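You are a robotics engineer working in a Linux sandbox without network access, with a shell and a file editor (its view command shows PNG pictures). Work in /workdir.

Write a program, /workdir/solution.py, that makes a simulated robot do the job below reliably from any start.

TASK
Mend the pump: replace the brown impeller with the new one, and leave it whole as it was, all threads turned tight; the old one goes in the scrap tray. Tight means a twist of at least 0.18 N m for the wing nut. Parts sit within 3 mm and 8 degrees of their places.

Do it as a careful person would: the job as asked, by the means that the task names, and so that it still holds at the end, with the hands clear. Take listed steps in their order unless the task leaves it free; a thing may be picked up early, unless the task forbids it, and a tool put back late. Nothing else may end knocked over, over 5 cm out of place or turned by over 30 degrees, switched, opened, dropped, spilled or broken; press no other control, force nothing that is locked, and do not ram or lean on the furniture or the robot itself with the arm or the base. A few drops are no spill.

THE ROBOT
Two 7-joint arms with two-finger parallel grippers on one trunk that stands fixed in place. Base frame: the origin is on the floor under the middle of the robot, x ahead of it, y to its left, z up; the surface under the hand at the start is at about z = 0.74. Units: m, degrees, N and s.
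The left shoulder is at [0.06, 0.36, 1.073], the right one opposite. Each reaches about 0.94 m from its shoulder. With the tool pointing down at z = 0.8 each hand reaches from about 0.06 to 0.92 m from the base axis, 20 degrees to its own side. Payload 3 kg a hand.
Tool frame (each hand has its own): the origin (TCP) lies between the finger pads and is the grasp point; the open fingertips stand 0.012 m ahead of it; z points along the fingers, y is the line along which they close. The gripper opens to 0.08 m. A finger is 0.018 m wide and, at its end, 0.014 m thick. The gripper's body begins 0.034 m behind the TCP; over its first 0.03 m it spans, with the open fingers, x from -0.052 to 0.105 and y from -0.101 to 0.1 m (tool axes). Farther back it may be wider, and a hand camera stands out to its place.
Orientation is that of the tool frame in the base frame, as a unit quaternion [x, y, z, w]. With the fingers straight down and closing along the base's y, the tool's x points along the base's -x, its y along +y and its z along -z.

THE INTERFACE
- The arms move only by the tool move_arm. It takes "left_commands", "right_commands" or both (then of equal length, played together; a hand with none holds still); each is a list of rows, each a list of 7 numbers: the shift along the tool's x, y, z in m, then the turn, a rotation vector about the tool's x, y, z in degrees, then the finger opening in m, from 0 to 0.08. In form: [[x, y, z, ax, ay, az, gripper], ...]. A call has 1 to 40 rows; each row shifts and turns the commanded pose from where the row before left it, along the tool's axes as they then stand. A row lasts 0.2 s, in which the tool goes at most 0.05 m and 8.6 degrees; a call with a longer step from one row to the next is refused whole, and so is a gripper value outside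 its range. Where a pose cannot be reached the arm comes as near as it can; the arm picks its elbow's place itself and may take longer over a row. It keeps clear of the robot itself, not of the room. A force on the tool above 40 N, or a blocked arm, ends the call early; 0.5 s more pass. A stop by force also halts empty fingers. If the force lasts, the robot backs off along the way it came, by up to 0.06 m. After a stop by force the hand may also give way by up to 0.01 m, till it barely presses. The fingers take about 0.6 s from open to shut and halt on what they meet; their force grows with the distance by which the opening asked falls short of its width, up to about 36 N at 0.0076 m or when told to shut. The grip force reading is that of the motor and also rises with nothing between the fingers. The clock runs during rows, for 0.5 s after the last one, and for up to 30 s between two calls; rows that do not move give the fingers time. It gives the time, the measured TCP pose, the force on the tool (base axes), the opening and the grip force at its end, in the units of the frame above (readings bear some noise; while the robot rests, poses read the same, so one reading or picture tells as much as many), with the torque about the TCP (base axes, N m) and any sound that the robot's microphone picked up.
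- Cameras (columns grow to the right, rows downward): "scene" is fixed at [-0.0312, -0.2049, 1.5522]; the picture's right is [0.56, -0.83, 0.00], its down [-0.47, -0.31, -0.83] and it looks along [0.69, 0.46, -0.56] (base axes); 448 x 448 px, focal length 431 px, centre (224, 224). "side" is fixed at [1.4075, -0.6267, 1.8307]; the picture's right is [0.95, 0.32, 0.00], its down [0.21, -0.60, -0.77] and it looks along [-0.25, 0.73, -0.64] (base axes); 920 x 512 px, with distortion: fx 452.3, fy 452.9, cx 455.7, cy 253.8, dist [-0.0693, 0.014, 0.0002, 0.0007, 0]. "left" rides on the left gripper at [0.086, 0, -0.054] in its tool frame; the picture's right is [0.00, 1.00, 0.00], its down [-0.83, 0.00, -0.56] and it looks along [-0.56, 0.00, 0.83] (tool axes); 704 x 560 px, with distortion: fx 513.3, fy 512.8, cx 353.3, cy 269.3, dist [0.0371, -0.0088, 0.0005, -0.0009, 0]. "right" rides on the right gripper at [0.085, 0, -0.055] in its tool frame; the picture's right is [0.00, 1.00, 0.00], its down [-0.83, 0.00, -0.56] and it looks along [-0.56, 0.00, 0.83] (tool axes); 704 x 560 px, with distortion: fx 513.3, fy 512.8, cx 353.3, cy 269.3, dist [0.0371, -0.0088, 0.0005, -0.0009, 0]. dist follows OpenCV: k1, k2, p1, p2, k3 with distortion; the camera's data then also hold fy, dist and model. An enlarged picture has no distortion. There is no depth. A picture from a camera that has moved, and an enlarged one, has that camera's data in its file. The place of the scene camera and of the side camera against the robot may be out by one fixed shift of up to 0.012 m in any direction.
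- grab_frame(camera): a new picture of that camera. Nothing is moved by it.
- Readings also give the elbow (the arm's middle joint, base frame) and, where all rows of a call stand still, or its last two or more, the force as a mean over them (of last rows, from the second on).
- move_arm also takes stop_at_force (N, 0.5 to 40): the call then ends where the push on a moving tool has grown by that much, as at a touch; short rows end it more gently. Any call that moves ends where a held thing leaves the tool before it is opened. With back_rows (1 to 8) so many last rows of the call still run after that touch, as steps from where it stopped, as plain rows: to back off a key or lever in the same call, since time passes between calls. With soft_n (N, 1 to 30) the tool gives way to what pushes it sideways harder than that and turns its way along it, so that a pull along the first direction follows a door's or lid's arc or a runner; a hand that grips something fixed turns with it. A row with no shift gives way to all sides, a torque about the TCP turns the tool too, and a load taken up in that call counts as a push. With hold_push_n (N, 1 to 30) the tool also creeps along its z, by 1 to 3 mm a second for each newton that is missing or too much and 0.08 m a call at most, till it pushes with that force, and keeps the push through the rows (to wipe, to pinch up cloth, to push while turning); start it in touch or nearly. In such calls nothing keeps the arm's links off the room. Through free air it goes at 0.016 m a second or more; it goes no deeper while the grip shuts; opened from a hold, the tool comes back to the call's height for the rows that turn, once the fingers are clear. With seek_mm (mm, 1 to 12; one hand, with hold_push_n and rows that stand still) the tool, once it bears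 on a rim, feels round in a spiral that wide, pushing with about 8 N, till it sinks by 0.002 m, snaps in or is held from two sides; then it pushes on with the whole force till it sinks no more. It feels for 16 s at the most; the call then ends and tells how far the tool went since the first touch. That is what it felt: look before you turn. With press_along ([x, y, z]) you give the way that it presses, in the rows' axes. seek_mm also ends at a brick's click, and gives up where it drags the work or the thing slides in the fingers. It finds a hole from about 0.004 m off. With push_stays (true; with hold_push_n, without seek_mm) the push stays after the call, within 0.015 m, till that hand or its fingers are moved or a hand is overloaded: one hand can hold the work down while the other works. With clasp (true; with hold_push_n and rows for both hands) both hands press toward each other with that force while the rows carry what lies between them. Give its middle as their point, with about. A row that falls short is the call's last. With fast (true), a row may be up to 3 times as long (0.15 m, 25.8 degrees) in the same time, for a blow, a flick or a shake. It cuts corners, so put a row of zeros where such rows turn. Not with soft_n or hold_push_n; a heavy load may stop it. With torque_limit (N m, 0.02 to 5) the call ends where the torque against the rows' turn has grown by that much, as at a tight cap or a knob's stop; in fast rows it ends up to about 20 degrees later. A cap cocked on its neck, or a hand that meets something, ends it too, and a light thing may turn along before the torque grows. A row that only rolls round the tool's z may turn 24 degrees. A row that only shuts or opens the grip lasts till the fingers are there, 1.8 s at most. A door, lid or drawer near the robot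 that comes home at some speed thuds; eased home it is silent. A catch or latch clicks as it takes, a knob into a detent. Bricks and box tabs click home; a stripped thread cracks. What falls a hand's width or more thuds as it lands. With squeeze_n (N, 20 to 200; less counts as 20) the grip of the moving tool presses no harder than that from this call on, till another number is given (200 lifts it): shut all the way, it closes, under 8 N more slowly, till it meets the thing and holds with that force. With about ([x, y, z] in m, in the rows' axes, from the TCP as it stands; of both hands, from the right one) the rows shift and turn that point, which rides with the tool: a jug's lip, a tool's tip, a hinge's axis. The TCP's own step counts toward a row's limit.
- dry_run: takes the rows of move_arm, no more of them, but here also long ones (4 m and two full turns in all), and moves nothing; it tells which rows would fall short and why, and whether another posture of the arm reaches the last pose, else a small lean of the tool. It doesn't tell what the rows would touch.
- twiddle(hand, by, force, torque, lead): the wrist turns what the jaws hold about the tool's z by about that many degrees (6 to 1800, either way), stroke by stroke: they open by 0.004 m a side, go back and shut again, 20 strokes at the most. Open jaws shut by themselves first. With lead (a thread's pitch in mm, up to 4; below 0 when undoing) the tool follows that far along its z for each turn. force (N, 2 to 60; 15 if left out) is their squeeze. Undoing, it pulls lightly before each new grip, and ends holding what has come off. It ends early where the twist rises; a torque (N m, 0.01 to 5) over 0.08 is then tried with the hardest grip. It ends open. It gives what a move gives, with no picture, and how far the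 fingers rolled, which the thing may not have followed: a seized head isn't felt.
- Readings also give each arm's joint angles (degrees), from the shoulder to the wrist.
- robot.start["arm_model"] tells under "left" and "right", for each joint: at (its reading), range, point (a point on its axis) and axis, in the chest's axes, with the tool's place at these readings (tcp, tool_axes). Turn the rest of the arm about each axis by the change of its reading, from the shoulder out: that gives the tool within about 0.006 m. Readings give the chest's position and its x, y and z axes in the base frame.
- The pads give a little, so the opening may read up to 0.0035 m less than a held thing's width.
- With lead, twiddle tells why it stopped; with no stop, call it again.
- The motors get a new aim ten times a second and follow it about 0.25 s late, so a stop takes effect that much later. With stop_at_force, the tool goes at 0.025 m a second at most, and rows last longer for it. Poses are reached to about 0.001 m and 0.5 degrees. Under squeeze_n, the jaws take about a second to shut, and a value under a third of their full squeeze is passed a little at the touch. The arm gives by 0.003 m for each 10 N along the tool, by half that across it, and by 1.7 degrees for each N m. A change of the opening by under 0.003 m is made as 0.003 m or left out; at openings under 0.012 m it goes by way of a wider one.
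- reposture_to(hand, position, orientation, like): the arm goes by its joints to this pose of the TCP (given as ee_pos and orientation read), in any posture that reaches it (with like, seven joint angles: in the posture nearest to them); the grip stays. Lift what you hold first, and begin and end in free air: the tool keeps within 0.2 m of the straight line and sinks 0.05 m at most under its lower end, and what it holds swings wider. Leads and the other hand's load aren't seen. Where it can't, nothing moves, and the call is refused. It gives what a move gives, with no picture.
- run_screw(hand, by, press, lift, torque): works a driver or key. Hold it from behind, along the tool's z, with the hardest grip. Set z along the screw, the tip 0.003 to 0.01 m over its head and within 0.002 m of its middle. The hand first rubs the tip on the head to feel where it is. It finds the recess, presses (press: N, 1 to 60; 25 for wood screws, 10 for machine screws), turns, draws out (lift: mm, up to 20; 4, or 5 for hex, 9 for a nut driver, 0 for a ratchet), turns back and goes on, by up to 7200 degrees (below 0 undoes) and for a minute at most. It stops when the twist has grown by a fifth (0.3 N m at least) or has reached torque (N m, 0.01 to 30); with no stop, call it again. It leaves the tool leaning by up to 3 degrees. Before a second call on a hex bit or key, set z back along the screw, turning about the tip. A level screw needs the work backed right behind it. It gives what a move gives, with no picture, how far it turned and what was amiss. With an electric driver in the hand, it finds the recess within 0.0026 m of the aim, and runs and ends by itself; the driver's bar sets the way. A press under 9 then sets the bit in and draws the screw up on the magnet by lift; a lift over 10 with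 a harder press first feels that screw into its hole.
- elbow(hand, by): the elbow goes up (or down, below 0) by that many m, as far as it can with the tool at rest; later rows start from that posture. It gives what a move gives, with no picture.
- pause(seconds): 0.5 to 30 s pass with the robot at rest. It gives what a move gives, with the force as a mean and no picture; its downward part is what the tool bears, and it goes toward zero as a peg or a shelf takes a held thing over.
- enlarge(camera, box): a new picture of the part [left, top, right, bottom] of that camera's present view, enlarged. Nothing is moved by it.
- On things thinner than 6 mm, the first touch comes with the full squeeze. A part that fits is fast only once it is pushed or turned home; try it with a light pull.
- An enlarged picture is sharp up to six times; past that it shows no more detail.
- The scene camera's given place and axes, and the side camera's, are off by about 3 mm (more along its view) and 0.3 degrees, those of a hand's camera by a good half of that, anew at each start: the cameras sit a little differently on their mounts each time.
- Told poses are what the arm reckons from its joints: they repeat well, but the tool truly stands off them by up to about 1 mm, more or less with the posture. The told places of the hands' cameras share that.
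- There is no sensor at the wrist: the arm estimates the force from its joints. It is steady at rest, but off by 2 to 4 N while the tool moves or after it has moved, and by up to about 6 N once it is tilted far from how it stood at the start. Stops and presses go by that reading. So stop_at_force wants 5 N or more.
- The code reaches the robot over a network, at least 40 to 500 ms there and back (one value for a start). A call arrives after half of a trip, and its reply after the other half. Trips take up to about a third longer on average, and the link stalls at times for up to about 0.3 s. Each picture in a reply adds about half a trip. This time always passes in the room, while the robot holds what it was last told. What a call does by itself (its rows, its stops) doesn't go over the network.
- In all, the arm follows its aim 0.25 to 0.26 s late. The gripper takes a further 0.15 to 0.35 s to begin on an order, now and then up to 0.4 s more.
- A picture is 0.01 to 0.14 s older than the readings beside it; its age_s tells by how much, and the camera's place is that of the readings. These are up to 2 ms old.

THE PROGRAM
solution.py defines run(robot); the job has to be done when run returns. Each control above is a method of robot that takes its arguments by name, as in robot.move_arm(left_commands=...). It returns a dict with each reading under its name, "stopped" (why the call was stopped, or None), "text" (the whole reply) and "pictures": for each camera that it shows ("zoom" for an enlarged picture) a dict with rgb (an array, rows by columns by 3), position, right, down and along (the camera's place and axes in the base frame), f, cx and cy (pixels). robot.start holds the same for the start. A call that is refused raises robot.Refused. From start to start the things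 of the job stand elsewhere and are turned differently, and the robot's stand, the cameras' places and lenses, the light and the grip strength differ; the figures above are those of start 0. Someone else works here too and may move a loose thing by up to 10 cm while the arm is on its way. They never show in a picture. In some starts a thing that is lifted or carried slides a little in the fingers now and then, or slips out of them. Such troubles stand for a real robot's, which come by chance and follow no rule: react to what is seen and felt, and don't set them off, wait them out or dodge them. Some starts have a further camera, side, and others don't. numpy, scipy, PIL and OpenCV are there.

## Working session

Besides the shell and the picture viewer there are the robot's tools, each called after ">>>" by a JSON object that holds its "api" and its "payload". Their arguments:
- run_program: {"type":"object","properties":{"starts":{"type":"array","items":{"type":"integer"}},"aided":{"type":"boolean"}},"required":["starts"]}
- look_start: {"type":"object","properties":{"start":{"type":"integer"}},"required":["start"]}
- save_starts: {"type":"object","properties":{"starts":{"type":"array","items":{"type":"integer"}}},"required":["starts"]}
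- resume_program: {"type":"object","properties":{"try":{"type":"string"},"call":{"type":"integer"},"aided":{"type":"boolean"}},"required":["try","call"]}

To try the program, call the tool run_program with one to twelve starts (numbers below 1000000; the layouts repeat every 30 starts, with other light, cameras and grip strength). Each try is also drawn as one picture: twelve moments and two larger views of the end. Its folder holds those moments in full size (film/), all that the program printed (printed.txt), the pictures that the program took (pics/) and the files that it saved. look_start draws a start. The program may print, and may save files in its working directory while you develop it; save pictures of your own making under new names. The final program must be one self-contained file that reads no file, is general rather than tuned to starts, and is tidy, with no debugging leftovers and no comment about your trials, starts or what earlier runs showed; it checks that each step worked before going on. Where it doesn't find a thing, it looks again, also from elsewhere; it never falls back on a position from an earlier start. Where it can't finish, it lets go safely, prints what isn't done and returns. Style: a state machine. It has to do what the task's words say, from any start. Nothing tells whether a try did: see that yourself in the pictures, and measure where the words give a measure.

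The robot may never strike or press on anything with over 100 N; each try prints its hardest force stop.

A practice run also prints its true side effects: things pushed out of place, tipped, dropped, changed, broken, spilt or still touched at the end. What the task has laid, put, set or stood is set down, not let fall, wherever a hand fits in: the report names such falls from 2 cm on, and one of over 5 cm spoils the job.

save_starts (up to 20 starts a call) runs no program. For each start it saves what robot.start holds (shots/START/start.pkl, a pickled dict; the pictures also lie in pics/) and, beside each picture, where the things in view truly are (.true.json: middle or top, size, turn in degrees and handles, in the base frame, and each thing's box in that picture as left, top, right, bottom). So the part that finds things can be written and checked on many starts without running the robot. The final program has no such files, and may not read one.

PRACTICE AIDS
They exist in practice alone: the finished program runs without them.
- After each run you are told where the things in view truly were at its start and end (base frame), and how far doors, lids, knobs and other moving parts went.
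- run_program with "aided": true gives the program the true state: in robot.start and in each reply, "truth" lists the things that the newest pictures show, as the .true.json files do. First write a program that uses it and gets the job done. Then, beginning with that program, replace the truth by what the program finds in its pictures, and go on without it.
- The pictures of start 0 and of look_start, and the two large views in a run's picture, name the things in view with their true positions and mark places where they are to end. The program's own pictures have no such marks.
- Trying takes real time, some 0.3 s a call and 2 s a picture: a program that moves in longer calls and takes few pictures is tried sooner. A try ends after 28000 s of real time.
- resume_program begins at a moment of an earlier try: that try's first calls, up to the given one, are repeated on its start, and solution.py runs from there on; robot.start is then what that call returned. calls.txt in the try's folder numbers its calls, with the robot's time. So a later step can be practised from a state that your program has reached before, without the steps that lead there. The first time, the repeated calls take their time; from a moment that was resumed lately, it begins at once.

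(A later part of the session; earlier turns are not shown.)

```bash
cd /workdir; for s in 0 4 7 13 15 2; do echo "--- $s"; grep -E "DROPPED|FOUND|TROUBLE|BROUGHT|FAILED|pinch [a-z]* [a-z]* [0-9]|pinch new|short [lr]|unwind|limit|SOUND" runs/026_start$s/log.txt | sed 's/  */ /g; s/array(.*//' | cut -c1-140 | head -42; done; grep -h elbow runs/026_start0/log.txt | head -5
```

```text
--- 0
 154 #86 short left [-0.002 0.0006 0.0002 0.0019 0.0006 -0.0107] (500.2 -19.3 815.6) y-145.8 t0.1 [32.0, 29.5, 8.4, 119.6, -8.0, 31.4, -99.1
 181 #104 DROPPED 4 (525.5 372.2 803.3) y58.6 t60.1
 197 #113 FOUND bench (537.0 304.1 770.0) y139.3 t123.3 ([([0.536, 0.314, 0.764], -147.0, 123)], 
 234 #128 pinch new impeller 0.0356 of 0 [-3.8 0.1 4.4]
 278 #150 pinch new impeller 0.0216 of 0.015 [-2.4 -0.7 3.4]
 303 #168 BROUGHT True
 309 #170 SOUND heard: thud
 309 #170 DROPPED 5 (485.1 344.7 835.2) y27.6 t35.2
 337 #182 short left [ 0.0014 -0.0018 -0.0016 0.008 0.004 0. ] (420.0 -20.0 1180.0) y0.0 t0.0 [-29.9, -23.0, 65.5, 110.4, 21.3, 79.9, 30.0] 
 360 #198 short left [-0.0009 -0.0002 -0.0027 -0.002 -0.002 0. ] (360.0 468.1 1080.0) y0.0 t0.0 [-5.5, -43.9, -12.7, 155.2, -9.5, 68.3, -11.
 383 #213 FAILED the new impeller is nowhere to be seen ([([0.602, 0.629, 0.012], -10.0, 0)], 
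 388 #214 short right [ 0.0006 0.0012 -0.0015 0. 0. 0.002 ] (360.0 -467.9 1080.0) y0.0 t0.0 [-8.9, -43.7, -10.0, 155.6, -7.4, 67.8, -13.2] [
 415 #231 DROPPED 0 (507.2 -30.6 794.1) y32.8 t30.0
 433 #242 FOUND bench (555.3 -61.0 756.3) y-104.6 t97.3 ([([0.544, -0.061, 0.756], 88.0, 97)], 
 470 #258 pinch wing nut 2 0.0276 of 0 [-3.7 3.3 10. ]
 508 #279 pinch wing nut 2 0.0276 of 0.0275 [-0.8 2.8 0.5]
 533 #297 BROUGHT True
 539 #299 DROPPED 2 (553.4 198.2 856.9) y0.5 t0.6
 553 #308 FOUND bench (554.0 197.9 806.7) y0.1 t0.0 ([([0.554, 0.198, 0.817], -180.0, 0)], 
 565 #314 TROUBLE neither hand can get at the wing nut 2
 650 #363 TROUBLE neither hand can get at the wing nut 2
 700 #390 TROUBLE neither hand can get at the wing nut 2
 700 #390 BROUGHT False
 711 #396 FAILED neither hand can get at the wing nut 2 ([([0.554, 0.198, 0.817], -180.0, 0)], 
--- 4
 169 #92 short left [-0.0023 -0.0008 -0.0017 0.0003 0.0044 -0.0125] (520.4 119.9 815.1) y-132.6 t0.2 [59.5, 25.5, -29.5, 131.9, 26.8, 27.8, 
 196 #110 short left [-0.0021 0. 0.0003 0.002 -0.008 0.006 ] (580.1 360.0 1073.2) y0.0 t0.0 [132.1, 6.0, -133.3, 123.0, 5.1, 61.7, -4.1] []
 199 #112 unwind left [132.2, 6.9, -133.4, 123.9, 5.6, 60.8, -4.0] (580.5 359.3 1072.7) y0.2 t0.3
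 202 #113 short left [ 0.0056 0.0054 -0.1036 -0.0003 0.0766 -0.0124] (659.7 450.0 817.5) y-6.6 t60.5 [164.7, -76.4, -136.0, 26.8, -46.6, 140
 203 #114 short left [ 0.0062 0.0058 -0.0901 0.0027 0.0702 -0.0028] (659.7 450.0 817.5) y-6.6 t60.5 [164.3, -78.0, -133.3, 26.9, -49.4, 139.
 204 #115 SOUND heard: thud
 205 #116 FAILED the new impeller slipped out of the fingers ([([0.525, 0.504, 0.764], -25.0, 123)], 
 214 #120 unwind left [1.2, -4.7, -1.2, 123.7, -0.2, 61.0, 0.3] (579.9 360.1 1073.6) y0.1 t0.1
 260 #141 pinch new impeller 0.0213 of 0.015 [-3.5 -0.5 3.2]
 295 #163 DROPPED 5 (615.0 469.9 834.3) y41.2 t35.1
 311 #172 FOUND bench (548.9 474.8 762.4) y-138.5 t0.0 ([([0.549, 0.475, 0.762], 131.0, 180)], 
 330 #182 TROUBLE the fingers missed the new impeller
 346 #193 TROUBLE the fingers missed the new impeller
 361 #204 TROUBLE the fingers missed the new impeller
 365 #205 BROUGHT False
 389 #219 DROPPED 0 (635.1 458.5 793.5) y25.5 t30.3
 405 #228 FOUND bench (625.2 495.0 756.8) y149.8 t97.1 ([([0.632, 0.502, 0.756], -44.0, 97)], 
 442 #244 stop left stopped in row 5 (left hand): the force on the tool passed its limit at 40 N (the readings are from after the [0. 0.3 2.
 442 #244 pinch wing nut 2 0.0273 of 0 [0. 0.3 2. ]
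 488 #266 pinch wing nut 2 0.0278 of 0.0275 [-3.7 -1.8 1.7]
 514 #284 BROUGHT True
 521 #286 DROPPED 2 (484.2 365.4 856.8) y53.2 t1.1
 536 #295 FOUND bench (520.2 435.4 756.8) y120.9 t96.8 ([([0.53, 0.439, 0.756], -74.0, 97)], 
 571 #310 pinch wing nut 2 0.0267 of 0 [-3.5 -1.6 6.3]
 615 #332 pinch wing nut 2 0.0278 of 0.0275 [-3.9 -1.8 3.5]
 619 #336 TROUBLE the wing nut 2 slipped out of the fingers
 670 #360 pinch wing nut 2 0.0281 of 0 [-2.8 -3.6 2.9]
 675 #363 SOUND heard: thud
 676 #364 TROUBLE the wing nut 2 slipped out of the fingers
 722 #387 pinch wing nut 2 0.0273 of 0 [ 0.8 -1.3 5.6]
 766 #409 pinch wing nut 2 0.0275 of 0.0275 [-1. -1.8 3.3]
 769 #412 TROUBLE the wing nut 2 slipped out of the fingers
 786 #421 BROUGHT False
 814 #433 pinch wing nut 2 0.0275 of 0.0275 [-3.2 -0.6 5.3]
 848 #453 DROPPED 1 (527.4 129.2 794.0) y-42.0 t29.9
 863 #462 FOUND bench (509.6 114.2 756.8) y-11.6 t97.0 ([([0.506, 0.105, 0.756], 154.0, 97)], 
 896 #477 pinch wing nut 2 0.0273 of 0 [-1.6 -1.6 4.9]
 942 #499 pinch wing nut 2 0.0273 of 0 [-3.9 -2.3 5.4]
 984 #521 pinch wing nut 2 0.0278 of 0.0275 [-2.6 -0.6 2.1]
 1010 #539 BROUGHT True
 1017 #541 DROPPED 3 (494.3 342.7 856.8) y53.5 t1.0
 1033 #550 FOUND bench (602.4 381.9 759.3) y80.4 t112.1 ([([0.612, 0.38, 0.755], -97.0, 111)], 
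--- 7
 167 #92 short left [-0.0037 0.0003 0.0002 -0.0007 0.0019 -0.0114] (610.1 -0.1 815.6) y-138.2 t0.1 [38.5, 39.5, -5.9, 101.1, 5.6, 39.6, -107
 250 #145 DROPPED 4 (633.0 395.2 802.4) y91.4 t60.1
 266 #154 FOUND bench (629.0 364.7 770.3) y11.8 t123.2 ([([0.639, 0.36, 0.764], -95.0, 123)], 
 304 #169 pinch new impeller 0.0363 of 0 [-2. 1.5 2.5]
 314 #174 stop left stopped in row 8 (left hand): the force on the tool passed its limit at 51 N (the readings are from after the [-2.7 0. 0
 348 #192 pinch new impeller 0.0214 of 0.015 [-1.5 0.5 2.9]
 374 #212 BROUGHT True
 379 #213 short left [ 0.0099 -0.0376 -0.0534 0.021 0.0525 0.0268] (679.7 10.6 856.5) y-14.4 t34.9 [20.4, 73.6, 20.6, 22.9, -12.5, 115.8, 13
 380 #214 short left [ 0.0106 -0.0368 -0.0536 0.0223 0.0523 0.0244] (679.7 10.6 856.5) y-14.4 t34.9 [20.7, 73.9, 20.6, 22.3, -12.5, 116.1, 1
 380 #215 short left [ 0.0106 -0.0368 -0.0537 0.021 0.0525 0.0268] (679.7 10.6 856.5) y-14.4 t34.9 [20.6, 73.9, 20.6, 22.3, -12.5, 116.0, 13
 380 #215 FAILED the left arm cannot get to its place ([([0.663, 0.049, 0.898], 114.0, 32)], 
 408 #235 DROPPED 0 (591.6 8.9 793.8) y41.3 t30.0
 424 #244 FOUND bench (576.3 31.2 756.7) y-116.2 t97.4 ([([0.569, 0.039, 0.756], 48.0, 97)], 
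 459 #260 pinch wing nut 2 0.0276 of 0 [-1.9 2.3 4.2]
 495 #279 pinch wing nut 2 0.0273 of 0.0275 [-1.1 0.5 2. ]
 497 #282 TROUBLE the wing nut 2 slipped out of the fingers
 545 #306 pinch wing nut 2 0.0273 of 0.0275 [-2.7 2.6 5.1]
 568 #324 BROUGHT True
 575 #326 DROPPED 2 (600.2 239.1 857.3) y-150.5 t1.0
 591 #338 FOUND bench (655.4 294.5 756.9) y-158.2 t97.3 ([([0.65, 0.304, 0.756], -143.0, 97)], 
 620 #352 pinch wing nut 2 0.0267 of 0 [-3.7 0.5 3.2]
 662 #374 pinch wing nut 2 0.0276 of 0.0275 [-1.3 0.5 0.9]
 686 #392 BROUGHT True
 693 #394 DROPPED 1 (608.2 7.8 793.4) y130.9 t29.8
 707 #403 FOUND bench (620.8 11.2 756.6) y148.2 t97.0 ([([0.629, 0.02, 0.756], 134.0, 97)], 
 739 #418 pinch wing nut 2 0.0273 of 0 [-0.8 0.8 1.1]
 780 #440 pinch wing nut 2 0.0279 of 0.0275 [-2.6 1.9 4.3]
 804 #458 BROUGHT True
 810 #460 DROPPED 3 (600.7 243.8 858.3) y-150.0 t1.0
 823 #469 FOUND bench (548.0 245.5 756.8) y-131.0 t96.8 ([([0.54, 0.251, 0.756], 68.0, 97)], 
 853 #481 pinch wing nut 2 0.0276 of 0 [-2.3 1. 4.1]
 894 #501 pinch wing nut 2 0.0276 of 0.0275 [-1.7 1.5 2.5]
 915 #517 BROUGHT True
--- 13
 193 #107 short left [ 0.0017 -0.0012 0.0002 0.001 0.0017 -0.0072] (751.0 318.8 846.6) y-63.1 t0.0 [5.5, 40.6, -2.5, 93.3, 2.4, 46.2, -60.8]
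 214 #121 DROPPED 4 (645.8 342.2 802.8) y55.9 t60.2
 231 #130 FOUND bench (648.3 280.8 770.3) y139.2 t123.6 ([([0.648, 0.291, 0.764], 155.0, 123)], 
 268 #145 pinch new impeller 0.015 of 0.015 [-0.5 2.6 2.3]
 292 #163 BROUGHT True
 298 #165 DROPPED 5 (635.2 354.2 834.3) y59.0 t35.1
 313 #174 FOUND bench (606.2 413.8 761.5) y26.6 t0.0 ([([0.606, 0.414, 0.762], 116.0, 180)], 
 328 #181 TROUBLE the fingers missed the new impeller
 341 #190 TROUBLE the fingers missed the new impeller
 356 #201 TROUBLE the fingers missed the new impeller
 360 #202 BROUGHT False
 381 #216 DROPPED 0 (639.5 -58.8 793.5) y39.5 t30.2
 398 #225 FOUND bench (619.6 -32.7 757.1) y-121.0 t97.0 ([([0.613, -0.026, 0.756], 40.0, 97)], 
 429 #237 pinch wing nut 2 0.0276 of 0 [-0.4 1.5 8.8]
 472 #259 pinch wing nut 2 0.006 of 0.0275 [ 1.1 -0.1 2.6]
 505 #276 pinch wing nut 2 0.0276 of 0.0275 [ 2.1 -2. 4.6]
 531 #294 BROUGHT True
 538 #296 DROPPED 2 (698.9 123.1 855.7) y-126.0 t0.9
 556 #308 FOUND bench (684.5 70.8 756.7) y-20.5 t97.4 ([([0.683, 0.06, 0.756], 174.0, 97)], 
 593 #324 pinch wing nut 2 0.0097 of 0 [-2. 1.9 9.1]
 640 #348 pinch wing nut 2 0.0271 of 0 [0.9 0.2 3.7]
 680 #370 pinch wing nut 2 0.0276 of 0.0275 [0. 0.7 3.7]
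 702 #386 BROUGHT True
 709 #388 DROPPED 1 (626.6 -37.8 794.0) y8.9 t30.0
 725 #397 FOUND bench (633.8 -56.8 756.6) y-23.7 t97.2 ([([0.632, -0.067, 0.756], 170.0, 97)], 
 759 #413 pinch wing nut 2 0.0274 of 0 [-1.6 1.4 10.4]
 798 #433 pinch wing nut 2 0.0276 of 0.0275 [1.2 0.6 4.5]
 822 #450 BROUGHT True
 828 #452 DROPPED 3 (716.2 119.6 857.2) y-125.9 t0.6
 845 #464 FOUND bench (716.3 120.6 807.3) y53.4 t0.0 ([([0.716, 0.12, 0.817], 53.0, 0)], 
 856 #470 TROUBLE neither hand can get at the wing nut 2
 869 #476 TROUBLE neither hand can get at the wing nut 2
 881 #482 TROUBLE neither hand can get at the wing nut 2
 881 #482 BROUGHT False
--- 15
 215 #95 short right [-0.002 0.0012 -0.0005 0.0005 0.0003 -0.008 ] (599.7 -220.0 814.6) y-0.5 t0.3 [40.8, 29.3, -25.0, 124.1, 23.9, 30.9, -2
 258 #117 DROPPED 4 (606.4 -297.8 803.5) y-83.6 t60.1
 278 #126 FOUND bench (648.4 -257.4 770.2) y-102.8 t123.5 ([([0.64, -0.264, 0.764], -29.0, 123)], 
 326 #142 pinch new impeller 0.0365 of 0 [ 0.9 -0.1 3.8]
 334 #145 short right [ 0.0026 0.0006 0.0005 0.0023 0.0038 -0.0047] (613.9 68.2 792.4) y65.7 t0.0 [40.1, 47.6, -2.7, 89.9, 2.6, 42.5, -29.6]
 380 #164 pinch new impeller 0.015 of 0.015 [-1.3 0.8 4.5]
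 415 #185 BROUGHT True
 423 #187 SOUND heard: thud
 423 #187 DROPPED 5 (575.8 4.4 834.7) y-25.0 t34.9
 486 #210 unwind right [2.8, -5.0, -2.8, 124.1, -0.2, 60.5, 0.2] (579.6 -360.5 1073.4) y0.0 t0.4
 608 #259 short right [-0.0011 0.0004 -0.0017 -0.0024 -0.0032 0.0036] (462.7 301.4 895.2) y104.6 t0.0 [72.1, 56.2, -23.2, 60.9, 21.1, 66.5, 
 614 #263 FAILED the new impeller is nowhere to be seen ([([0.157, -0.524, 0.014], 126.0, 123)], 
 647 #278 DROPPED 0 (600.9 -232.4 794.4) y-0.9 t30.0
 670 #289 FOUND bench (589.7 -262.4 749.4) y24.0 t0.0 ([([0.59, -0.263, 0.76], 23.0, 0)], 
 687 #298 BROUGHT True
 694 #300 DROPPED 2 (709.2 -41.4 856.6) y28.3 t1.7
 716 #312 FOUND bench (583.2 -28.9 756.7) y-97.1 t97.7 ([([0.573, -0.031, 0.756], 98.0, 97)], 
 754 #327 pinch wing nut 2 0.0275 of 0 [ 1.8 -0.4 2.1]
 802 #349 pinch wing nut 2 0.0278 of 0.0275 [-1.8 -0.5 0.7]
 833 #367 BROUGHT True
 841 #369 DROPPED 1 (624.5 -258.9 793.3) y24.2 t29.8
 860 #378 FOUND bench (613.3 -217.3 756.5) y176.9 t97.2 ([([0.612, -0.208, 0.756], -169.0, 97)], 
 899 #393 pinch wing nut 2 0.0272 of 0 [-2. 0. 5.]
 950 #415 pinch wing nut 2 0.0275 of 0.0275 [-0.8 -0.6 4.7]
 952 #417 stop right stopped in row 2 (right hand): the force on the tool passed its limit at 40 N (the readings are from after the [-0.4 -1
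 954 #418 TROUBLE the wing nut 2 slipped out of the fingers
 1187 #512 pinch wing nut 2 0.027 of 0 [1.1 0.4 1.9]
 1201 #517 stop right stopped in row 9 (right hand): the force on the tool passed its limit at 41 N (the readings are from after the [0.6 0.
 1238 #535 pinch wing nut 2 0.0278 of 0.0275 [-1.6 -0.5 1.9]
 1266 #551 BROUGHT True
 1274 #553 DROPPED 3 (716.8 -29.0 858.7) y28.0 t0.6
 1292 #562 FOUND bench (780.5 -4.9 756.7) y84.7 t97.0 ([([0.791, -0.005, 0.756], -83.0, 97)], 
 1306 #568 TROUBLE neither hand can get at the wing nut 2
 1368 #590 unwind right [2.9, -4.7, -2.9, 123.7, -0.2, 61.1, 0.3] (579.9 -360.4 1072.8) y-0.2 t0.2
 1520 #655 TROUBLE neither hand can get at the wing nut 2
 1701 #732 TROUBLE neither hand can get at the wing nut 2
 1748 #748 short right [-0.0011 0.0001 -0.002 0.004 -0.006 0.002 ] (420.0 -260.0 1180.0) y0.0 t0.0 [62.5, -42.7, -34.7, 133.3, -22.8, 84.8, 
 1861 #797 short right [-0.0003 -0.0007 -0.0021 -0.0044 0.0005 0.0015] (466.6 315.9 895.3) y-140.5 t0.0 [54.2, 59.1, 9.1, 52.4, -8.3, 68.8, 
 1870 #803 BROUGHT False
--- 2
 198 #104 short left [ 0.0023 0.0001 -0.0005 -0.0015 -0.0003 -0.0142] (640.0 409.9 815.7) y-160.1 t0.2 [-19.7, 29.7, 14.3, 120.0, -13.6, 32.
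 230 #123 short left [ 0.0139 0.0493 -0.0932 -0.0908 0.0853 0.0186] (740.5 440.3 816.8) y51.5 t60.3 [-14.7, 76.6, 4.4, 23.1, 31.3, 121.3, 44
 232 #124 short left [ 0.0137 0.0485 -0.0932 -0.0882 0.0854 0.0145] (740.5 440.3 816.8) y51.5 t60.3 [-15.5, 74.2, 6.7, 27.5, 28.9, 119.4, 44
 233 #125 short left [ 0.0146 0.0477 -0.0931 -0.0835 0.0797 0.0134] (740.5 440.3 816.8) y51.5 t60.3 [-15.8, 74.8, 7.2, 26.7, 28.7, 119.9, 44
 233 #125 FAILED the left arm cannot get to its place ([([0.718, 0.383, 0.9], 172.0, 53)], 
 239 #127 DROPPED 5 (730.1 428.9 835.3) y6.8 t34.8
 255 #136 FOUND bench (670.7 387.1 770.4) y29.2 t123.3 ([([0.682, 0.385, 0.764], -77.0, 123)], 
 278 #145 short left [ 0.0129 -0.0063 -0.0565 0.0608 0.1538 0.0356] (755.6 362.8 838.3) y-15.9 t43.0 [1.8, 70.8, 1.1, 29.2, -9.7, 112.5, -17
 280 #146 short left [ 0.0143 -0.006 -0.0565 0.0628 0.1496 0.0365] (755.6 362.8 838.3) y-15.9 t43.0 [2.0, 75.0, 1.0, 21.6, -9.9, 116.1, -17.
 281 #147 short left [ 0.0143 -0.0061 -0.0565 0.0628 0.1496 0.0365] (755.6 362.8 838.3) y-15.9 t43.0 [2.0, 74.9, 1.0, 21.6, -9.9, 116.1, -17
 281 #147 TROUBLE the left arm cannot get to its place
 302 #157 short left [ 0.0131 -0.0058 -0.0555 0.0571 0.1535 0.0466] (755.7 362.8 838.3) y-16.0 t43.0 [2.7, 69.3, -1.1, 32.0, -8.3, 111.1, -1
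 303 #158 short left [ 0.0148 -0.0063 -0.0577 0.0568 0.1516 0.0464] (755.7 362.8 838.3) y-16.0 t43.0 [2.6, 67.9, -1.0, 34.4, -8.4, 110.3, -1
 304 #159 short left [ 0.0144 -0.0063 -0.0573 0.0519 0.144 0.0477] (755.7 362.8 838.3) y-16.0 t43.0 [3.2, 71.3, -2.7, 28.3, -7.3, 113.3, -18
 304 #159 TROUBLE the left arm cannot get to its place
 323 #168 short left [ 0.013 -0.0058 -0.0569 0.063 0.1534 0.04 ] (755.8 362.8 838.3) y-16.0 t43.0 [4.8, 71.7, -9.2, 27.8, -1.0, 113.0, -19.3
 324 #169 short left [ 0.0141 -0.0059 -0.0571 0.0636 0.1489 0.0375] (755.8 362.8 838.3) y-16.0 t43.0 [4.6, 72.6, -9.1, 26.1, -1.1, 114.0, -1
 325 #170 short left [ 0.0142 -0.0058 -0.0572 0.064 0.1469 0.0393] (755.8 362.8 838.3) y-16.0 t43.0 [4.6, 72.6, -9.1, 26.2, -1.1, 114.0, -19
 325 #170 TROUBLE the left arm cannot get to its place
 325 #170 BROUGHT False
 344 #181 DROPPED 0 (671.3 305.7 792.8) y-109.9 t29.8
 362 #190 FOUND bench (659.2 285.2 756.2) y33.9 t96.7 ([([0.664, 0.276, 0.756], 21.0, 97)], 
 400 #205 pinch wing nut 2 0.0273 of 0 [-1. -0.2 2.2]
 442 #227 pinch wing nut 2 0.0277 of 0.0275 [-0.2 -2.9 3.4]
 470 #245 BROUGHT True
 477 #247 DROPPED 2 (723.7 174.2 858.2) y-146.1 t0.6
 493 #256 FOUND bench (722.9 174.9 806.8) y33.8 t0.0 ([([0.724, 0.175, 0.817], -146.0, 0)], 
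 506 #262 TROUBLE neither hand can get at the wing nut 2
 520 #268 TROUBLE neither hand can get at the wing nut 2
 533 #274 TROUBLE neither hand can get at the wing nut 2
 533 #274 BROUGHT False
 547 #280 FAILED neither hand can get at the wing nut 2 ([([0.724, 0.175, 0.817], -146.0, 0)], 
 556 #281 short left [ 0.0006 0.0004 0.002 0. 0.004 -0.004 ] (360.0 468.1 1080.0) y0.0 t0.0 [-47.2, -47.2, 24.3, 155.6, 18.9, 69.9, -36.6] [
   23 #14 elbow left [-35.4, 20.7, 57.6, 127.7, -25.8, 43.8, -162.0] [-30.6, 18.3, 52.6, 128.0, -21.8, 42.8, -164.7] [ 0.1 -0.1  0. ]
  340 #185 elbow left [-31.0, -22.0, 67.0, 109.7, 20.5, 80.1, 30.7] [-8.5, -11.4, 50.6, 110.3, 9.0, 77.3, 39.5] [ 0.2  0.1 -0.1]
  343 #188 elbow left [-4.5, 24.7, 44.9, 96.2, -18.7, 67.0, 45.2] [3.1, 22.1, 35.5, 96.3, -13.8, 66.1, 42.2] [ 0.1 -0.3  0.5]
  357 #197 elbow left [-5.6, -28.2, 43.1, 146.0, 22.5, 57.6, 21.3] [15.4, -22.4, 23.1, 146.6, 10.5, 54.8, 30.8] [ 0.2  0.1 -0.1]
  424 #235 elbow left [-2.5, 1.1, 41.5, 130.3, -0.7, 49.0, -16.5] [-2.5, 1.1, 41.5, 130.3, -0.7, 49.0, -16.5] [-0.1  0.   0. ]
```

```bash
cd /workdir && ls && wc -l src/*.py && cat build.py && cat lg.sh
```

```text
build.py
dev_parts.py
devv.py
ed.py
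lg.sh
lib0.py
lib1.py
mont.py
ortho.py
pics
runs
shots
show.py
solution.py
src
start0
tmp
   195 src/a_geom.py
    80 src/b_parts.py
   279 src/c_view.py
   254 src/d_arm.py
   215 src/e_bench.py
   522 src/f_see.py
   664 src/g_job.py
    66 src/z_dev.py
  2275 total
import sys,glob,re,pickle,base64,argparse
p=argparse.ArgumentParser(); p.add_argument('--final',action='store_true'); p.add_argument('--stop'); p.add_argument('--resume',nargs=2); p.add_argument('--extra'); p.add_argument('--out',default='/workdir/solution.py'); a=p.parse_args()
s=''.join(open(f).read() for f in sorted(glob.glob('/workdir/src/[0a-y]_*.py')))
if a.final:
    s=''.join(l for l in s.splitlines(True) if not l.rstrip().endswith('# dev'))
else:
    s+=open('/workdir/src/z_dev.py').read()+'STOP_AT = %r\n'%a.stop
    r=None
    if a.resume:
        c=pickle.load(open('/workdir/runs/%s/dev.pkl'%a.resume[0],'rb'))['ckpt']; k=int(a.resume[1]); r=base64.b64encode(pickle.dumps((k,*c[k]))).decode(); print('resume',k,c[k][0])
    s+='RESUME = %r\n'%r
    if a.extra: s+=open(a.extra).read()
compile(s,'solution.py','exec'); open(a.out,'w').write(s); print(len(s.splitlines()),'lines')
#!/bin/bash
# lg.sh RUN [from-regex] [n] : the log, compact
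f=/workdir/runs/$1/log.txt
awk -v r="${2:-.}" '$0~r{p=1} p' $f | sed 's/stopped in//; s/(.* hand): the force on the tool//; s/changed by as much as was asked; the commanded pose now li/guard/; s/  */ /g; s/^ //; s/\[ /[/g; s/ o0.00//' | grep -v -E "${4:-^$}" | head -${3:-60} | cut -c1-150
```

```bash
cd /workdir && cat src/a_geom.py src/b_parts.py
```

```text
import copy
from contextlib import suppress
from dataclasses import dataclass
from functools import cached_property
from itertools import product

import cv2
import numpy as np
from scipy.spatial.transform import Rotation

MM = 0.001
PIXEL_MIDDLE = 0.5     # a pixel's middle in the coordinates of the cameras' data
CLEAR_STEP = 0.010     # a change of tone per pixel that counts as an edge
EDGE_DOUBT = 2.0       # doubt in an edge point, as a multiple of the matching blur


# ---------------------------------------------------------------- poses

def unit(v):
    return v / np.maximum(np.linalg.norm(v, axis=-1, keepdims=True), 1e-12)


def turn(axis, degrees):
    return Rotation.from_euler(axis, degrees, degrees=True).as_matrix()


def pose(position=(0, 0, 0), rotation=np.eye(3)):
    frame = np.eye(4)
    frame[:3, :3], frame[:3, 3] = rotation, position
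    return frame


def upright(x, y, z, yaw=0.0):
    return pose((x, y, z), turn('z', yaw))


def pitched(degrees):
    return pose(rotation=turn('y', degrees))


def bearing(vector):
    return float(np.degrees(np.arctan2(vector[1], vector[0])))


def carry(frame, points):
    return np.asarray(points) @ frame[:3, :3].T + frame[:3, 3]


def inverse(frame):
    return pose(-frame[:3, 3] @ frame[:3, :3], frame[:3, :3].T)


def raised(frame, height):
    return pose((0, 0, height)) @ frame


def nudged(frame, step):
    """The frame shifted by step[:3] and turned about its own origin by step[3:]."""
    return pose(frame[:3, 3] + step[:3], Rotation.from_rotvec(step[3:]).as_matrix() @ frame[:3, :3])


def gap(frame, other):
    """The step that takes `other` to `frame`."""
    twist = Rotation.from_matrix(frame[:3, :3] @ other[:3, :3].T).as_rotvec()
    return np.r_[frame[:3, 3] - other[:3, 3], twist]


def distance(frame, other):
    return float(np.linalg.norm(frame[:3, 3] - other[:3, 3]))


def heading(frame):
    return float(np.degrees(np.arctan2(frame[1, 0] - frame[0, 1], frame[0, 0] + frame[1, 1])))


def lean(frame):
    return float(np.degrees(np.arccos(np.clip(frame[2, 2], -1, 1))))


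def wrap(degrees, period=360.0):
    return (degrees + period / 2) % period - period / 2


def spread(shift, height, tilt, yaw):
    """Standard deviations of a pose: mm across, mm up, degrees of tilt and of yaw."""
    return np.r_[np.array([shift, shift, height]) * MM, np.radians([tilt, tilt, yaw])]


# ---------------------------------------------------------------- shapes

def circle(radius, z, count=32):
    angles = np.arange(count) * 2 * np.pi / count
    return np.c_[radius * np.cos(angles), radius * np.sin(angles), np.full(count, float(z))]


def box(x0, x1, y0, y1):
    return [(x0, y0), (x1, y0), (x1, y1), (x0, y1)]


class Shape:
    """A part as the camera sees it: points on its edges and the convex bodies that hide them.

    Sizes are given in mm, outlines counter-clockwise.
    """

    def __init__(self, spacing):
        self.spacing = spacing * MM
        self.rows = np.zeros((0, 13))
        self.bodies = []

    def add_edges(self, starts, ends, normals_a, normals_b):
        starts, ends, normals_a, normals_b = (
            v.reshape(-1, 3) for v in np.broadcast_arrays(starts, ends, normals_a, normals_b))
        lengths = np.linalg.norm(ends - starts, axis=1) / self.spacing
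        counts = np.maximum(1, np.floor(lengths + 0.37)).astype(int)
        of = np.repeat(np.arange(len(counts)), counts)
        share = (np.concatenate([np.arange(n) for n in counts]) + 0.5) / counts[of]
        points = starts[of] + share[:, None] * (ends - starts)[of]
        rows = np.c_[points, unit(ends - starts)[of], normals_a[of], normals_b[of], (lengths / counts)[of]]
        self.rows = np.vstack([self.rows, rows])

    def loft(self, rings, frame=np.eye(4), edges=True, opaque=True):
        rings = carry(frame, np.asarray(rings, float) * MM)
        onward = np.roll(rings, -1, axis=1)
        around, along = onward - rings, np.diff(rings + onward, axis=0)
        sides = unit(np.cross(around[:-1] + around[1:], along))
        axis = unit(np.cross(rings[0], onward[0]).sum(0))
        cap = np.broadcast_to(axis, (1,) + rings.shape[1:])
        faces = np.concatenate([-cap, sides, cap])
        if edges:
            self.add_edges(rings, onward, faces[:-1], faces[1:])
            self.add_edges(rings[:-1], rings[1:], np.roll(sides, 1, axis=1), sides)
        if opaque:
            for k, normals in enumerate(sides):
                self.bodies.append((rings[k:k + 2].reshape(-1, 3), np.vstack([normals, axis, -axis])))
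        return self

    def join(self, other, frame):
        turned = other.rows[:, 3:12].reshape(-1, 3) @ frame[:3, :3].T
        rows = np.c_[carry(frame, other.rows[:, :3]), turned.reshape(-1, 9), other.rows[:, 12]]
        self.rows = np.vstack([self.rows, rows])
        self.bodies += [(carry(frame, corners), normals @ frame[:3, :3].T) for corners, normals in other.bodies]
        return self

    @property
    def points(self):
        return self.rows[:, :3]

    @cached_property
    def middle(self):
        return (self.points.min(0) + self.points.max(0)) / 2 * [0, 0, 1]

    @cached_property
    def radius(self):
        return float(np.linalg.norm(self.points - self.middle, axis=1).max())

    def bottom(self, frame):
        return float(carry(frame, self.points)[:, 2].min())

    def top(self, frame):
        return float(carry(frame, self.points)[:, 2].max())

    def lathe(self, profile, frame=np.eye(4), count=32, **kinds):
        return self.loft([circle(r, z, count) for r, z in profile], frame, **kinds)

    def prism(self, outline, low, high, frame=np.eye(4), **kinds):
        return self.loft([np.c_[outline, np.full(len(outline), z)] for z in (low, high)], frame, **kinds)

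    def mark(self, loop, frame=np.eye(4)):
        """A closed line on a face that looks along the frame's z."""
        loop = carry(frame, np.asarray(loop) * MM)
        self.add_edges(loop, np.roll(loop, -1, axis=0), frame[:3, 2], np.zeros(3))
        return self

    def outline(self, eye):
        """Points, tangents and weights of the edges that face `eye` (own frame)."""
        points, a, b = self.rows[:, :3], self.rows[:, 6:9], self.rows[:, 9:12]
        sight = unit(eye - points)
        front_a, front_b = (a * sight).sum(1) > 0, (b * sight).sum(1) > 0
        rim = front_a != front_b
        crease = front_a & front_b & ((a * b).sum(1) < 0.8)
        rows = self.rows[rim | crease]
        return rows[:, :3], rows[:, 3:6], rows[:, 12] * np.where(rim, 1.0, 0.5)[rim | crease]

    def hides(self, eye, points, grow=-0.2 * MM):
        """Which of the points lie behind or in the part, seen from `eye` (own frame)."""
        hidden = np.zeros(len(points), bool)
        for corners, normals in self.bodies:
            outside = points @ normals.T - (corners @ normals.T).max(0) - grow
            rate = (eye - points) @ normals.T + 1e-15
            cut = -outside / rate
            enter = np.where(rate < 0, cut, 0).max(1)
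            leave = np.where(rate > 0, cut, 1).min(1)
            hidden |= np.maximum(enter, 0) < leave
        return hidden


# ---------------------------------------------------------------- the parts of the pump
# The motor's frame has its origin on the shaft's axis at the foot of the base plate, and its y
# towards the single stud. Every other part has its origin in the middle of its underside.

STUDS = [54 * np.array([np.cos(a), np.sin(a), 0]) * MM for a in np.radians([90, 212, 328])]
HOUSING_SEAT, NUT_SEAT, IMPELLER_SEAT = 51.9 * MM, 57 * MM, 53.8 * MM
STUD_TOP = SHAFT_TOP = 69 * MM
THREAD_LENGTH, THREAD_PITCH = 6 * MM, 1 * MM


def add_flange(shape, low, high):
    half = [(22.25, 24.4), (12.9, 60.2), (9.2, 62.8)]
    ear = np.array(half + [(-x, y) for x, y in half[::-1]])
    ears = [ear @ turn('z', angle)[:2, :2].T for angle in (0, 122, 238)]
    shape.prism(np.vstack(ears), low, high, opaque=False)
    for piece in ears + [np.vstack([ear[[0, -1]] for ear in ears])]:
        shape.prism(piece, low, high, edges=False)


STUD_PROFILE = [(3, 51.85), (3, 67.5), (2.03, 69)]


def add_motor_body(shape, **kinds):
    return shape.prism(box(-32, 32, -30, 30), 5, 45, **kinds).prism(box(-50, 50, -18, 18), 5, 38, **kinds)


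def motor_shape():
    shape = add_motor_body(Shape(2.5).prism(box(-74.9, 74.9, -54.8, 54.8), 0, 5), edges=False)
    add_flange(shape, 45.1, 51.85)
    for stud in STUDS:
        shape.lathe(STUD_PROFILE, pose(stud), count=20)
    shape.mark(circle(24.4, 51.85, 48)).mark(circle(27.6, 51.85, 48)).lathe([(7, 51.85), (7, 53.4)])
    return shape.loft([np.c_[box(-r, r, -r, r), [z] * 4] for r, z in ((3, 53.4), (3, 67.3), (2, 68.8))])


def housing_shape():
    shape = Shape(2.5)
    add_flange(shape, 0, 5.1)
    shape.lathe([(28.05, 5.1), (28.05, 30.25), (14, 38.25), (14, 55.7), (15.18, 56.15), (14, 61.35)], count=48)
    shape.mark(circle(10.77, 61.35))
    for stud in STUDS:
        shape.mark(circle(3.6, 5.1, 16), pose(stud))
    outlet = pose(np.array([8, 0, 18.25]) * MM, turn('x', 90))
    return shape.lathe([(10.05, 25), (10.05, 51.5), (11.3, 52), (10, 57.1)], outlet).mark(circle(6.8, 57.1), outlet)


def nut_shape():
    shape = Shape(0.8).lathe([(7, 0), (5.8, 10)]).mark(circle(3.33, 10))
    wing = [(5, 2), (9.56, 3.55), (11.13, 4.75), (14.68, 17.25), (14.55, 18.65), (13.53, 19.95),
            (11.55, 20.55), (9.74, 20.4), (8.47, 19.4), (4.6, 9.65)]
    for side in (0, 180):
        shape.prism(wing, -1.45, 1.45, pose(rotation=turn('z', side) @ turn('x', 90)))
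    return shape


def impeller_shape():
    shape = Shape(1.2).lathe([(8, 0), (8, 25)])
    for side in (0, 90):
        shape.prism(box(-20.95, 20.95, -1.49, 1.49), 0.15, 12.85, upright(0, 0, 0, side))
    return shape


def tray_shape():
    angles = np.radians(np.arange(0, 91, 22.5))
    corner = 45 + 10 * np.c_[np.cos(angles), np.sin(angles)]
    outline = np.vstack([corner @ turn('z', side)[:2, :2].T for side in (0, 90, 180, 270)])
    return Shape(4).prism(outline, 2, 21)


def finger_shape():
    shape = Shape(3).prism(box(-9, 9, 0, 14.5), -7.5, 7.5).prism(box(-5, 5, 0, 14), 7, 12)
    return shape.loft([np.c_[box(-12, 12, 22, 44), [-34] * 4], np.c_[box(-10, 10, 8, 17), [-6.5] * 4]])


MOTOR, HOUSING, NUT = motor_shape(), housing_shape(), nut_shape()
IMPELLER, TRAY, FINGER = impeller_shape(), tray_shape(), finger_shape()
PUMP = motor_shape().join(HOUSING, pose((0, 0, HOUSING_SEAT)))
STUD, MOTOR_BODY = Shape(0.8).lathe(STUD_PROFILE, count=20), add_motor_body(Shape(2.5))
```

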